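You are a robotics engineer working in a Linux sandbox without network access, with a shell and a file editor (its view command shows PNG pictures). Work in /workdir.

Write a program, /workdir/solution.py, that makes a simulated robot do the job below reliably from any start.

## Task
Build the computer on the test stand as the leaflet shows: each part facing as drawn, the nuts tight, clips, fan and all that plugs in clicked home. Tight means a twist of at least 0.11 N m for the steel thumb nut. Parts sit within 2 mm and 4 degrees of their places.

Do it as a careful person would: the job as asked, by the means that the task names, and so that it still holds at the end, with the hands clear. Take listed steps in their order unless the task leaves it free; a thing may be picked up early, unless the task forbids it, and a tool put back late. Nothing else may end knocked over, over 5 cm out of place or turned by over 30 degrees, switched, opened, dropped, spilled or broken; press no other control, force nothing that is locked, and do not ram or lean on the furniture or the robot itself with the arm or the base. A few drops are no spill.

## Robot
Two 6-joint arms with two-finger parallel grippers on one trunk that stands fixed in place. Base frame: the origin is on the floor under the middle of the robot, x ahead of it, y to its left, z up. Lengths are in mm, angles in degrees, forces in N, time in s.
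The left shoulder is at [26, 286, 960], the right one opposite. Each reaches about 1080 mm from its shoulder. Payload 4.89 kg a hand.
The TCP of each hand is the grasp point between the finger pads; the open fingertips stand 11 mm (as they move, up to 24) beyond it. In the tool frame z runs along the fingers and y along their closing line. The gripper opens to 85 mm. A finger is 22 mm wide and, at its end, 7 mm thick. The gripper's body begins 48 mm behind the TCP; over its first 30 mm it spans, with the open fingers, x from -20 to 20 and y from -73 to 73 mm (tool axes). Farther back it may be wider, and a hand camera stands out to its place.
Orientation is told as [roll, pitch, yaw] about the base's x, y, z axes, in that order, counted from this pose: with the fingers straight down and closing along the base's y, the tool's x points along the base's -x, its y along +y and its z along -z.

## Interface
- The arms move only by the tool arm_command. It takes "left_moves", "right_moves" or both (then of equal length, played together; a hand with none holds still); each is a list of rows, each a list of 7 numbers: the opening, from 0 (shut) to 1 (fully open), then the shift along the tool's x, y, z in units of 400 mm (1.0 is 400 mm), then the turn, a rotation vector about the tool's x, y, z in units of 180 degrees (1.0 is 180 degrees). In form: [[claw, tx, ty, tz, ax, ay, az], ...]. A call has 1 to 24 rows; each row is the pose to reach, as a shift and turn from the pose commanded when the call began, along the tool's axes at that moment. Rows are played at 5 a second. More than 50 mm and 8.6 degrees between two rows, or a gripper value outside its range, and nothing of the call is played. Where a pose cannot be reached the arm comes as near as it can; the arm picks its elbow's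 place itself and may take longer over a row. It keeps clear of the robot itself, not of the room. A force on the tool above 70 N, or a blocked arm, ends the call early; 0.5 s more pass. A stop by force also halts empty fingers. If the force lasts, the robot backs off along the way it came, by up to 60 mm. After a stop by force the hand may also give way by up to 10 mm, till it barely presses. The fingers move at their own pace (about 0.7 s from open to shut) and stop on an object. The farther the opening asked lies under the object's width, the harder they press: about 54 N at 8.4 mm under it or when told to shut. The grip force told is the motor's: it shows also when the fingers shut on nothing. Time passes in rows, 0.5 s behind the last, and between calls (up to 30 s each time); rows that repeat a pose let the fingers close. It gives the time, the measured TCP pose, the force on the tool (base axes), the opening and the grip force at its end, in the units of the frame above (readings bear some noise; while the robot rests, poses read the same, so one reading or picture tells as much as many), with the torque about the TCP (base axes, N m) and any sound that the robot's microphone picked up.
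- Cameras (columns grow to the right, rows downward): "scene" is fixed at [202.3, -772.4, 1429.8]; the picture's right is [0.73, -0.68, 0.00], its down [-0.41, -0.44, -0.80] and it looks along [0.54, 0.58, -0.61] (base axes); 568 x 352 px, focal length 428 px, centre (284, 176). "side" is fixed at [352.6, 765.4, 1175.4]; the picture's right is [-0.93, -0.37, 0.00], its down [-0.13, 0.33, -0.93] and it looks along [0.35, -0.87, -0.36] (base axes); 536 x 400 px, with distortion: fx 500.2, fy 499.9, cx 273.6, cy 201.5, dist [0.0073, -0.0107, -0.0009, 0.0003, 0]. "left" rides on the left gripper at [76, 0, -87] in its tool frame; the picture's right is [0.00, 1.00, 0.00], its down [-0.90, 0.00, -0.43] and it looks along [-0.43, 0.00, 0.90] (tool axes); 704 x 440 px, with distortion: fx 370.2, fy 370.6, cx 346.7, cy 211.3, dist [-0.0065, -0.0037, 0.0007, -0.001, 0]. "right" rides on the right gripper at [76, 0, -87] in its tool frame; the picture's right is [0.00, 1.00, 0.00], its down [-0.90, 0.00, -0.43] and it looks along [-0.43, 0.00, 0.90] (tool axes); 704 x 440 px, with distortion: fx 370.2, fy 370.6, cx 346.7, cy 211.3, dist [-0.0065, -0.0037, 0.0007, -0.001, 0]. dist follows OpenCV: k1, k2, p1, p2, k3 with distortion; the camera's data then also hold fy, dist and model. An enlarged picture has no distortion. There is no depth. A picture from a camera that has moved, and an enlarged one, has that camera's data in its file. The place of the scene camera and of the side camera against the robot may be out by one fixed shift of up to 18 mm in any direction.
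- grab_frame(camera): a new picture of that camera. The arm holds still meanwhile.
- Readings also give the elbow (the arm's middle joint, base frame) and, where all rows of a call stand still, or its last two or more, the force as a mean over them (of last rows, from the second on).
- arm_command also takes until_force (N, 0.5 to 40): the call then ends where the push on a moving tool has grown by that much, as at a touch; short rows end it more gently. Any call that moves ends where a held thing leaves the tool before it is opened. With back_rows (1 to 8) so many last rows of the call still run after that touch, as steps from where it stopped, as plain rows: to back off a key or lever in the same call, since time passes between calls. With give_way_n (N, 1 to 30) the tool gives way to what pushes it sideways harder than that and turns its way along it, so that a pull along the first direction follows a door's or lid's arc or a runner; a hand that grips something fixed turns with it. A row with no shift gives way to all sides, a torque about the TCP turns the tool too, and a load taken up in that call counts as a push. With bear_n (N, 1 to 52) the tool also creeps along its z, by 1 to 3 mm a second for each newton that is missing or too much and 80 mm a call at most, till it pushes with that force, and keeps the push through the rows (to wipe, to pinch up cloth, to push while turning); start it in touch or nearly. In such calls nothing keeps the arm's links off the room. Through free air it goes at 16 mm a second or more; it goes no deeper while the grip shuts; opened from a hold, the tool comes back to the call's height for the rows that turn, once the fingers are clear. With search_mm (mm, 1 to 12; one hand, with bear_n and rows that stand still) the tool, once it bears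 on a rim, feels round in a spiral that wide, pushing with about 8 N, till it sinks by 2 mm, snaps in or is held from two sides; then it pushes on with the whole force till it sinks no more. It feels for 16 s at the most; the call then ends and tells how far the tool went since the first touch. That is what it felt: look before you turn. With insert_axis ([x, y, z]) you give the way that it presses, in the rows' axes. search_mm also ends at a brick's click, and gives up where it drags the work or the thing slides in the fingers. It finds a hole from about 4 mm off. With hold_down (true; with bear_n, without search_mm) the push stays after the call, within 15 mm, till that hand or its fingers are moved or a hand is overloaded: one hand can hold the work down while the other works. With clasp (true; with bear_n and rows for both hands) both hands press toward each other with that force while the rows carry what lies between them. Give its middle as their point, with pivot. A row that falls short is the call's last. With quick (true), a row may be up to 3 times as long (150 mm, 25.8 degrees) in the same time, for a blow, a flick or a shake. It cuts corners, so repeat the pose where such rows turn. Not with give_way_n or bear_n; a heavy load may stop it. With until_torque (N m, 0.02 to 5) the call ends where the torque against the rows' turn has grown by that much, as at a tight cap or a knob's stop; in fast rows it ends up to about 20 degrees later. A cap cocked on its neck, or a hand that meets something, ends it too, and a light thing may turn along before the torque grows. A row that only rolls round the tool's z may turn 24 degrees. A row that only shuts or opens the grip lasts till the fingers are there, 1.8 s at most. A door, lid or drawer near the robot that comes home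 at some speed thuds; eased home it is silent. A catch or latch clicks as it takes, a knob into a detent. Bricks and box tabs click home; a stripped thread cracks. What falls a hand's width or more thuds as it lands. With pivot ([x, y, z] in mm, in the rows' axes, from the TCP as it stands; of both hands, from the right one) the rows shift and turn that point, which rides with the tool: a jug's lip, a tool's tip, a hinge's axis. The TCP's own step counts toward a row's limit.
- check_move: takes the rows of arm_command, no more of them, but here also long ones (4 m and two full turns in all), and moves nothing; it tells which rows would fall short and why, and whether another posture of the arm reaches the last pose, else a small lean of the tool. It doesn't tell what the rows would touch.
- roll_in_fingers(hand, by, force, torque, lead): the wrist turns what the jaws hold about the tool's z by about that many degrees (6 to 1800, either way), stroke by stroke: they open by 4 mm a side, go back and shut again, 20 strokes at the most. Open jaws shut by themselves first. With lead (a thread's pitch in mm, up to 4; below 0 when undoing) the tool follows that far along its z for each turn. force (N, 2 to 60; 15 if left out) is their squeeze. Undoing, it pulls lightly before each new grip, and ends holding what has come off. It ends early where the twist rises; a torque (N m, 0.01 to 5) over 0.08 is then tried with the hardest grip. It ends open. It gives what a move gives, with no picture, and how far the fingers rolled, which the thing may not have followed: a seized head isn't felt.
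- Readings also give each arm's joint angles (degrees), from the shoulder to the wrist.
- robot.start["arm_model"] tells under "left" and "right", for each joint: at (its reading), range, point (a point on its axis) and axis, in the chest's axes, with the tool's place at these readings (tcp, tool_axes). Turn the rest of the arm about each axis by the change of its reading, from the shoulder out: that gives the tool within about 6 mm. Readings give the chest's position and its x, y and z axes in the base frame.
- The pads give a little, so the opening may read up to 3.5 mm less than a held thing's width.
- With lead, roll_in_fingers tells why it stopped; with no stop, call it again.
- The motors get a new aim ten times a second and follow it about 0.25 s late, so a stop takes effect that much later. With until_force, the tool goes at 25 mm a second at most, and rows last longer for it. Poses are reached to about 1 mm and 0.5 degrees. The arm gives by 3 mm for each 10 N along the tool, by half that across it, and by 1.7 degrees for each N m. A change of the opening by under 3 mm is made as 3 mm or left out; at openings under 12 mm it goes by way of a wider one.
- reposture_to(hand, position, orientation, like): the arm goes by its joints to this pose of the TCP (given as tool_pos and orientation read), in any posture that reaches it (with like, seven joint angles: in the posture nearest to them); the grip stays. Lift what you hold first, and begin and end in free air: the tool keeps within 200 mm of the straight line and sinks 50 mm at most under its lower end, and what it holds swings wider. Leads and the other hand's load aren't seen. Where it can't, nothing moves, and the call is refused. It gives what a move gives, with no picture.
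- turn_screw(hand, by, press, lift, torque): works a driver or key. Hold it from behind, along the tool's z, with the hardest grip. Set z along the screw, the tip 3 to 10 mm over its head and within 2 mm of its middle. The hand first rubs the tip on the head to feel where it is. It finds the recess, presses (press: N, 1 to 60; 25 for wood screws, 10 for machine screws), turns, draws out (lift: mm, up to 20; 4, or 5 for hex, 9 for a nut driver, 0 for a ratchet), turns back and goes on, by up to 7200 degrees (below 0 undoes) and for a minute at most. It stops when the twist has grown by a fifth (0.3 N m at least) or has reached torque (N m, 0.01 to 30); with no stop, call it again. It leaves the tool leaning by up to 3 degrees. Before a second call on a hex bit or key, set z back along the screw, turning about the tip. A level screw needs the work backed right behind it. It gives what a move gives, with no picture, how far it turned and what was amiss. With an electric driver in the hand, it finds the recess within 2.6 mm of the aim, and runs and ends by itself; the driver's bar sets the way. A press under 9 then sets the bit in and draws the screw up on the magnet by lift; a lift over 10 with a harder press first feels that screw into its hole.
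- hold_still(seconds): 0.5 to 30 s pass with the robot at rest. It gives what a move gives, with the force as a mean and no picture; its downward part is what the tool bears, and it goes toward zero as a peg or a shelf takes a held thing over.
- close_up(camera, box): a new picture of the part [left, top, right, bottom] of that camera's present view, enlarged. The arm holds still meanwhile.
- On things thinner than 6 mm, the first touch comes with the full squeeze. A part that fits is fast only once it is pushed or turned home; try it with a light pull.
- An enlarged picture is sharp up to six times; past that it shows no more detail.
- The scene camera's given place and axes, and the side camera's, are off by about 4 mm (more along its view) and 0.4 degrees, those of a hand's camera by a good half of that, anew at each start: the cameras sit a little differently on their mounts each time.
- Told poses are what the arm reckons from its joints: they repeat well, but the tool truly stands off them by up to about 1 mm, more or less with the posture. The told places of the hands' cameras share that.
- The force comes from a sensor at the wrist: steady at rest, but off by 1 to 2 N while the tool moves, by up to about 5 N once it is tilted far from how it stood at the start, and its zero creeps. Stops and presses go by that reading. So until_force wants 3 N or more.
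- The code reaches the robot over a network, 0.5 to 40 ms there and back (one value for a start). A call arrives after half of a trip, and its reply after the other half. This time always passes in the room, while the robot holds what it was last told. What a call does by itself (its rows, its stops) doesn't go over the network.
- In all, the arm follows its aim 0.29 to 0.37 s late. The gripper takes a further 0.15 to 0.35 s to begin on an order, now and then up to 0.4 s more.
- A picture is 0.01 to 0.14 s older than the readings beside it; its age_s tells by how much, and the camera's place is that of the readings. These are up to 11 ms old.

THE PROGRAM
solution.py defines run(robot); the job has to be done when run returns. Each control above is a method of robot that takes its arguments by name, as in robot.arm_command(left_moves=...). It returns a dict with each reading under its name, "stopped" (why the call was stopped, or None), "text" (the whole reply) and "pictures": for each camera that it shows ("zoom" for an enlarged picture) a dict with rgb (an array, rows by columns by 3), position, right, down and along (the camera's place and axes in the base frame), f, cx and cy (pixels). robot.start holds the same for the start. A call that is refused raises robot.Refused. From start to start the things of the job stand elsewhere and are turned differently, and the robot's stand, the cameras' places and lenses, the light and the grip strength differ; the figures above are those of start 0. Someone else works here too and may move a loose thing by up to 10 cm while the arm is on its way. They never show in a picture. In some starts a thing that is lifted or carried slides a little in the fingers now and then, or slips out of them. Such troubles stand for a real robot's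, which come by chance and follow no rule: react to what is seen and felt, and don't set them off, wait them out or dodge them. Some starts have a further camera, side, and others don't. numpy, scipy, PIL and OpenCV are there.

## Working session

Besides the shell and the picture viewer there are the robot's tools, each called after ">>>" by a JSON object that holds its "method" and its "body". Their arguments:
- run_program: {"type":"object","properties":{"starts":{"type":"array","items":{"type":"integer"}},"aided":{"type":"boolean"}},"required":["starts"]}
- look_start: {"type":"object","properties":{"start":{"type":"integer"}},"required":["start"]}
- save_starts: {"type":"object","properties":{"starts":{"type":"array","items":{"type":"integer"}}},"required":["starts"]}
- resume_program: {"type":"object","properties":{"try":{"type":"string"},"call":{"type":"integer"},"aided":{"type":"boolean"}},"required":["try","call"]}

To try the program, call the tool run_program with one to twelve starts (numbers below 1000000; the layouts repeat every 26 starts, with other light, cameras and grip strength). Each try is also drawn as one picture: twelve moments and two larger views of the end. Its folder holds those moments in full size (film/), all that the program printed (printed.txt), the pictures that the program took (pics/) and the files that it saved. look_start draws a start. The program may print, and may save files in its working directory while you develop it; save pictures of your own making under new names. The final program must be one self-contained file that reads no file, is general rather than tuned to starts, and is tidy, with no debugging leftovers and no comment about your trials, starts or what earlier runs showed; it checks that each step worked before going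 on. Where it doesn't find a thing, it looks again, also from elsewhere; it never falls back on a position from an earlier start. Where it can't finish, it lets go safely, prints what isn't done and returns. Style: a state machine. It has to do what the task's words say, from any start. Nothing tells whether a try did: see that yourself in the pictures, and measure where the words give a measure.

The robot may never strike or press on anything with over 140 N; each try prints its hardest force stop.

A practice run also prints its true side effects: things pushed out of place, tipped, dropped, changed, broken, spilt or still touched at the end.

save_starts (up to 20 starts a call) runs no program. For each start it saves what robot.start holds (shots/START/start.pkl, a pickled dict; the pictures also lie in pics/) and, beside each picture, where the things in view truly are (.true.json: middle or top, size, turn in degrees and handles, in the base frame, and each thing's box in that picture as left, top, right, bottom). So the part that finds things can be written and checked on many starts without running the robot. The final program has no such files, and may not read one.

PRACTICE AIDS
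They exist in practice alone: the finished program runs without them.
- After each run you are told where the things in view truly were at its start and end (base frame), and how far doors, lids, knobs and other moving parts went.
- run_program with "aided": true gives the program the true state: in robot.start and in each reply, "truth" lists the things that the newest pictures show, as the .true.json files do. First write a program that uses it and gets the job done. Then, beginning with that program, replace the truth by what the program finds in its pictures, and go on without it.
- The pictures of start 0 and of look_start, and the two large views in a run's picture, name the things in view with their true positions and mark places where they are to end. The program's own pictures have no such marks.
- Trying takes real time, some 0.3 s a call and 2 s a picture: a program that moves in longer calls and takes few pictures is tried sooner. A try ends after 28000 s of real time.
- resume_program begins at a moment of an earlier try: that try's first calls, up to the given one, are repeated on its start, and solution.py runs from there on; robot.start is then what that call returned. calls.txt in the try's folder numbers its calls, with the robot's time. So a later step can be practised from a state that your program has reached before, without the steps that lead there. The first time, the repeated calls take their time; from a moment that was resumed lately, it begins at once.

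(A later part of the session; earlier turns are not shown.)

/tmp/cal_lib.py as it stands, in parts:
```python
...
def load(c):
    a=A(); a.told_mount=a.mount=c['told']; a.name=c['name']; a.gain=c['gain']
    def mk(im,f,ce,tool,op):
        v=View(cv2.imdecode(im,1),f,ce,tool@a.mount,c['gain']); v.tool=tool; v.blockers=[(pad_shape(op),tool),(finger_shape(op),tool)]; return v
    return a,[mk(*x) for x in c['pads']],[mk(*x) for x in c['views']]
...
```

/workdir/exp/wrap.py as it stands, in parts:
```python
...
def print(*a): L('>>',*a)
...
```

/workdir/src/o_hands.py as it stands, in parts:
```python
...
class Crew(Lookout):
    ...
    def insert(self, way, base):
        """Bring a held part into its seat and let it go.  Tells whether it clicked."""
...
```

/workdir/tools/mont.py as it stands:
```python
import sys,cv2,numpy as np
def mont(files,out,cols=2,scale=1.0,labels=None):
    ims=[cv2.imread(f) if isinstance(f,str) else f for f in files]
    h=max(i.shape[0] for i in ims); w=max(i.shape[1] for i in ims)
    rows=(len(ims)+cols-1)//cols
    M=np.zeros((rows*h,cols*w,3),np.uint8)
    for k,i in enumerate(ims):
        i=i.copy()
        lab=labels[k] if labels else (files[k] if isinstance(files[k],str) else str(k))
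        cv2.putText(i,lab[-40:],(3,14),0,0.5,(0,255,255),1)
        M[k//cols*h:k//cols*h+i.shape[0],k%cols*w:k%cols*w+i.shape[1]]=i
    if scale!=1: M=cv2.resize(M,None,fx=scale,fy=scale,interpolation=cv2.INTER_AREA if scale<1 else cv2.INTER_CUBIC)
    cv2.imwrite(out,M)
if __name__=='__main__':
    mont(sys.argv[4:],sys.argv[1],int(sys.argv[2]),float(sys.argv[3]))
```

View /tmp/b.png

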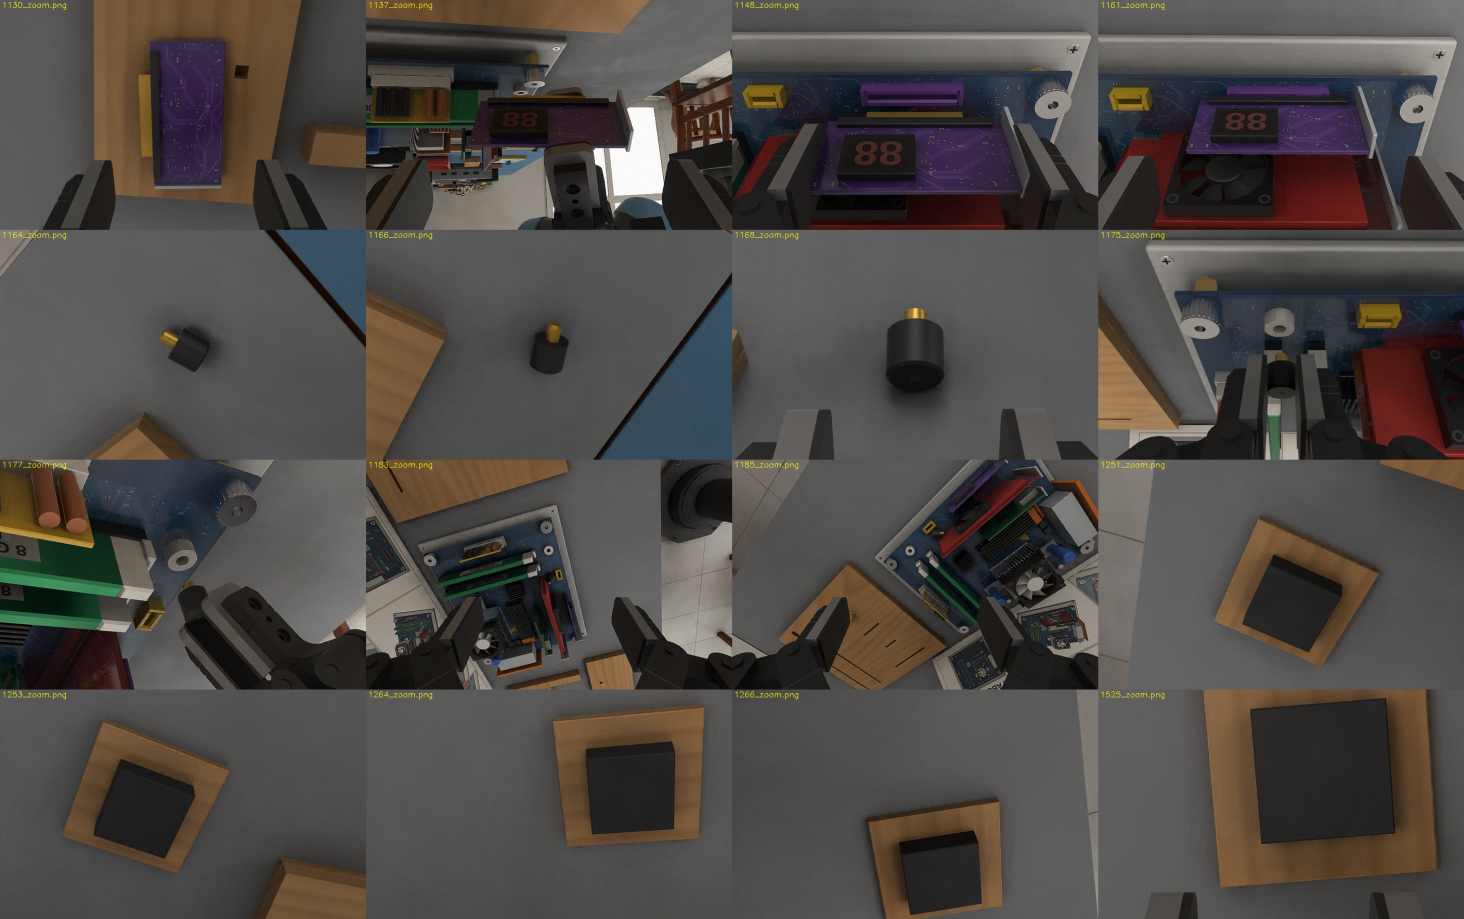

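```bash
cd /workdir; python - <<'E'
import sys,glob,os
sys.path.insert(0,'tools')
from mont import mont
N=[1183,1185,1187,1189,1191,1193]
fs=[glob.glob(f'runs/060_start120/pics/{n}_*.png')[0] for n in N]
mont(fs,'/tmp/b.png',2,1.0,[os.path.basename(f) for f in fs])
E
head -3 runs/060_start125/calls.txt; grep -v "arm_command$\|close_up$" runs/060_start125/calls.txt | head; grep -il "passed its limit" runs/05[0-9]*/log.txt | head -20; grep -h -B6 "passed its limit" runs/05[0-9]*/log.txt | cut -c1-210 | tail -50
```

```text
1 2.7 s arm_command
2 5.8 s arm_command
3 7.7 s arm_command
runs/055_start95/log.txt
runs/056_start101/log.txt
runs/059_start74/log.txt
[918]   relocate power module True 0.59 [427.   10.8   7.4][-176.1  -86.5  100.3] moved [ 0.1 -0.1 -0. ] err 
[918]   way_to_seat r29/t4/w38 in part [19.4 19.  19. ][ 90.   0. -90.] 0.6s
[918] PICK power module step 13 t=2137 cpu=62 
[920]   pregrasp [ 1.2 -0.2 -0.6] open 52.0
[921]   settle [-0.2 -0.4  0.6] [-0.  -0.2 -0.1]
[922]   feel {'until_force': 6} False [-0.1 -0.4  1.1] F [-0.3  0.7  0.6]
[923] STOP stopped in row 1 (right hand): the force on the tool passed its limit at 70 N (the readings are from after the stop); the commanded pose is now the measured one
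[923] TXT stops so far: 1, the hardest at 70 N
[923] >> pick: the right arm was stopped: stopped in row 1 (right hand): the force on the tool passed its limit at 70 N (the readings are from after the stop); the commanded pose is now the measured one
--
[947]   feel {'until_force': 4.0} True [-0.2  0.3  9.8] F [0.3 0.3 1.3]
[948]      at [-0.3  0.2  4.7] [0.1 0.1 0.1] F [ 0.6  1.3 15.6] 
[949]      at [-0.3  0.   4.5] [-0.  -0.1  0.1] F [ 0.6  0.  27.5] 
[950]      at [-0.3  0.   4.4] [-0.4  0.1  0.1] F [ 0.9 -0.5 38.1] 
[951]      at [-0.1 -0.9  4.2] [-0.2  0.2  0.1] F [ 1.1 -2.1 47. ] 
[952]      at [-0.1 -1.2  4.1] [-0.2  0.2  0.1] F [-1.  -2.7 54.2] 
[953] STOP stopped in row 3 (right hand): the force on the tool passed its limit at 99 N (the readings are from after the stop); the commanded pose is now the measured one
--
[924]   way_to_nudge r20/t12 shift [  6.1 -14.8   0. ] 0.9s
[924]   way_aside r17/t10/w40R in part [20.1 -9.  16.6][  83.9   -1.1 -100.2] 1.3s
[924] PICK power module step 13 t=2209 cpu=74 
[926]   pregrasp [ 0.4 -0.  -0.5] open 54.0
[927]   settle [-0.3 -0.3 -0.5] [ 0.3 -0.1  0. ]
[928]   feel {'until_force': 6} False [-0.8 -0.  -0.4] F [-2.1 -0.4 -0.1]
[929] STOP stopped in row 1 (right hand): the force on the tool passed its limit at 70 N (the readings are from after the stop); the commanded pose is now the measured one
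[929] TXT stops so far: 1, the hardest at 70 N
[929] >> pick: the right arm was stopped: stopped in row 1 (right hand): the force on the tool passed its limit at 70 N (the readings are from after the stop); the commanded pose is now the measured one
```

View /tmp/b.png

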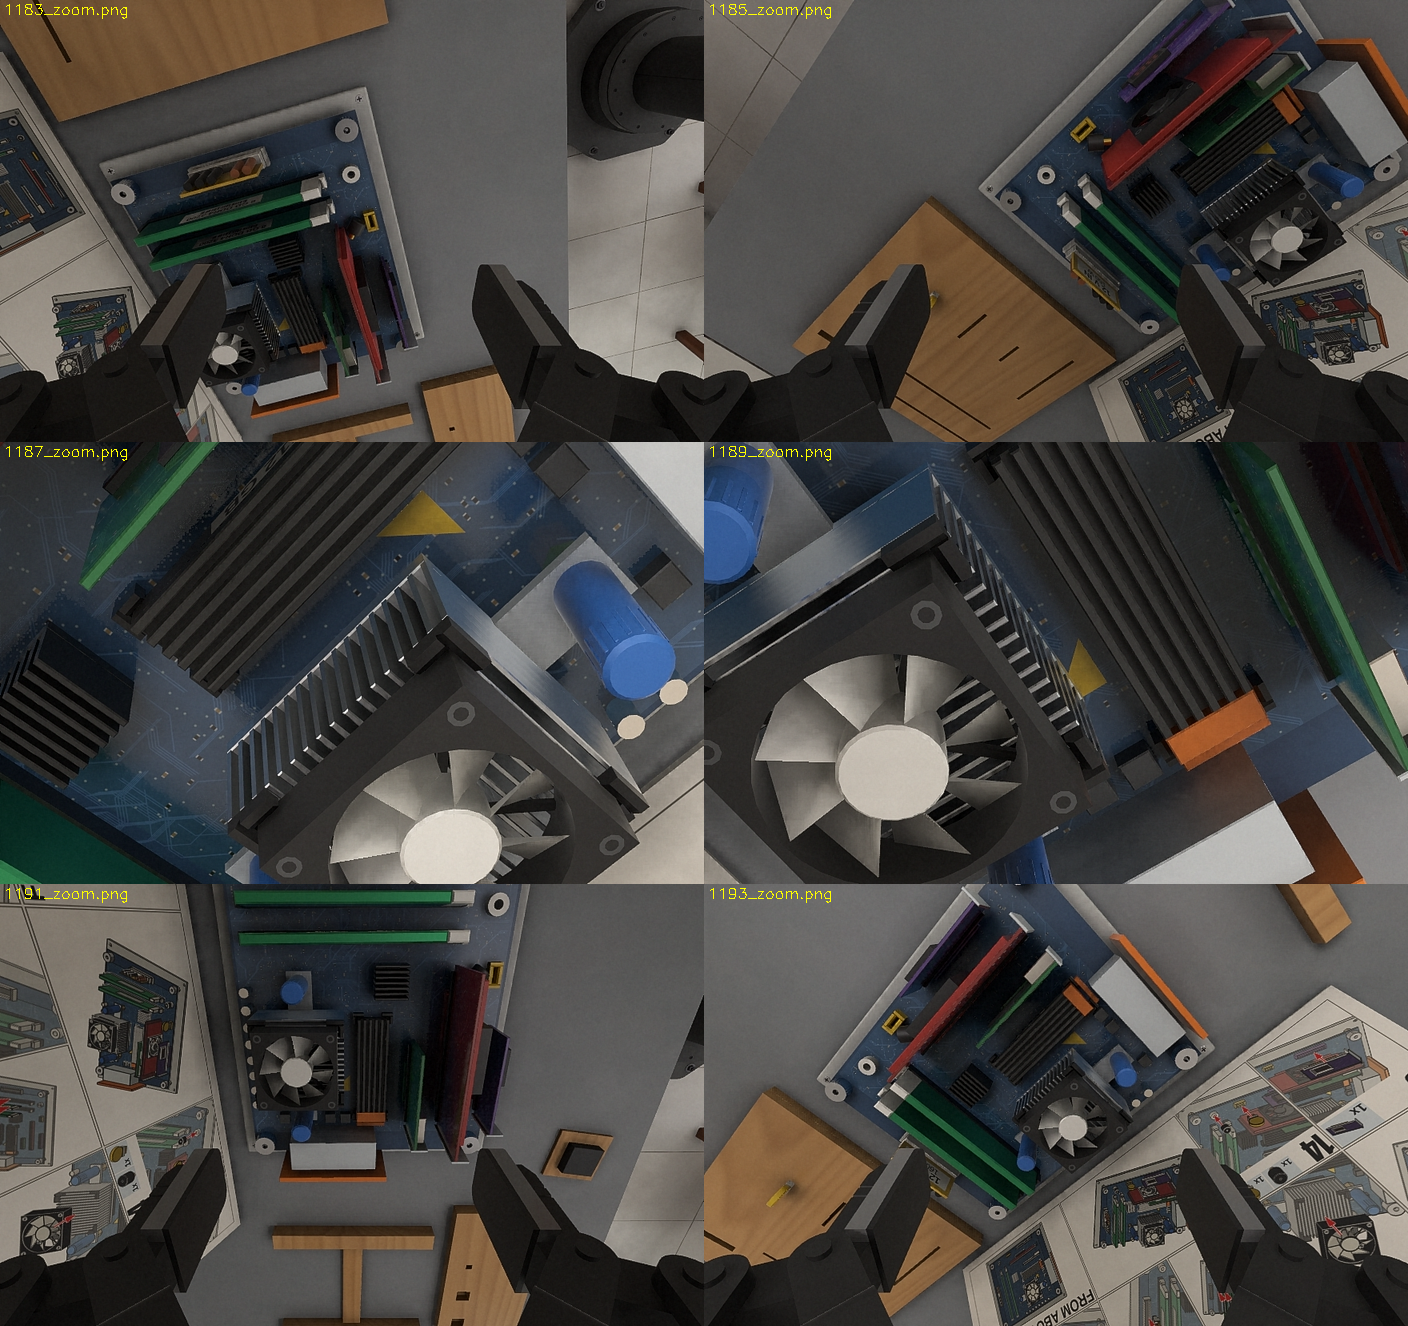

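```bash
cd /workdir; export OMP_NUM_THREADS=1; python - <<'E'
import sys,glob,os,json,numpy as np
sys.path.insert(0,'tools')
from mont import mont
def pics(s): return sorted(glob.glob(f'runs/060_start{s}/pics/*.png'),key=lambda f:int(os.path.basename(f).split('_')[0]))
out=[]
for s in (123,124):
    got=[]
    for f in pics(s):
        j=json.load(open(f[:-4]+'.json'))
        p,a=np.array(j['position']),np.array(j['along'])
        d=np.array([912,-97,806])-p
        u=j['cx']+j['f']*(d@j['right'])/(d@a); v=j['cy']+j['f']*(d@j['down'])/(d@a)
        if d@a>0 and 80<u<620 and 60<v<380 and j['f']/(d@a)>2: got.append((f,round(float(np.degrees(np.arccos(-a[2]))))))
    print(s,[(os.path.basename(f).split('_')[0],t) for f,t in got[-8:]])
    out+=[f for f,t in got[-3:]]
mont(out,'/tmp/b.png',3,0.66,[f[9:17]+' '+os.path.basename(f) for f in out])
E
cmp solution.py runs/060_start125/solution.py && echo "final file = tested file"; grep -n -i "#.*\(trial\|debug\|earlier run\|start [0-9]\|todo\)" solution.py; grep -n "open(\|pickle\|truth\|import os\|import sys" solution.py; grep -c "print(" solution.py
```

```text
123 [('753', 58), ('782', 76), ('799', 74), ('811', 36), ('813', 48), ('830', 34), ('845', 26), ('848', 59)]
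124 [('718', 58), ('728', 86), ('747', 59), ('773', 35), ('775', 48), ('790', 36), ('879', 35), ('984', 54)]
final file = tested file
4
```

View /tmp/b.png

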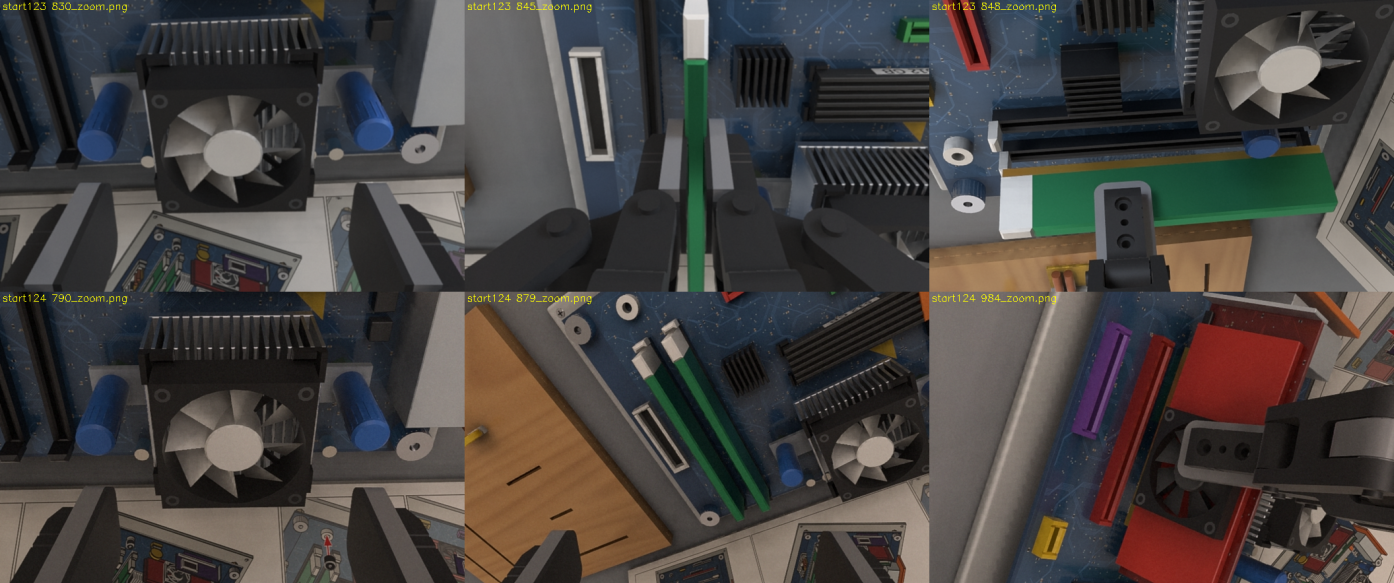

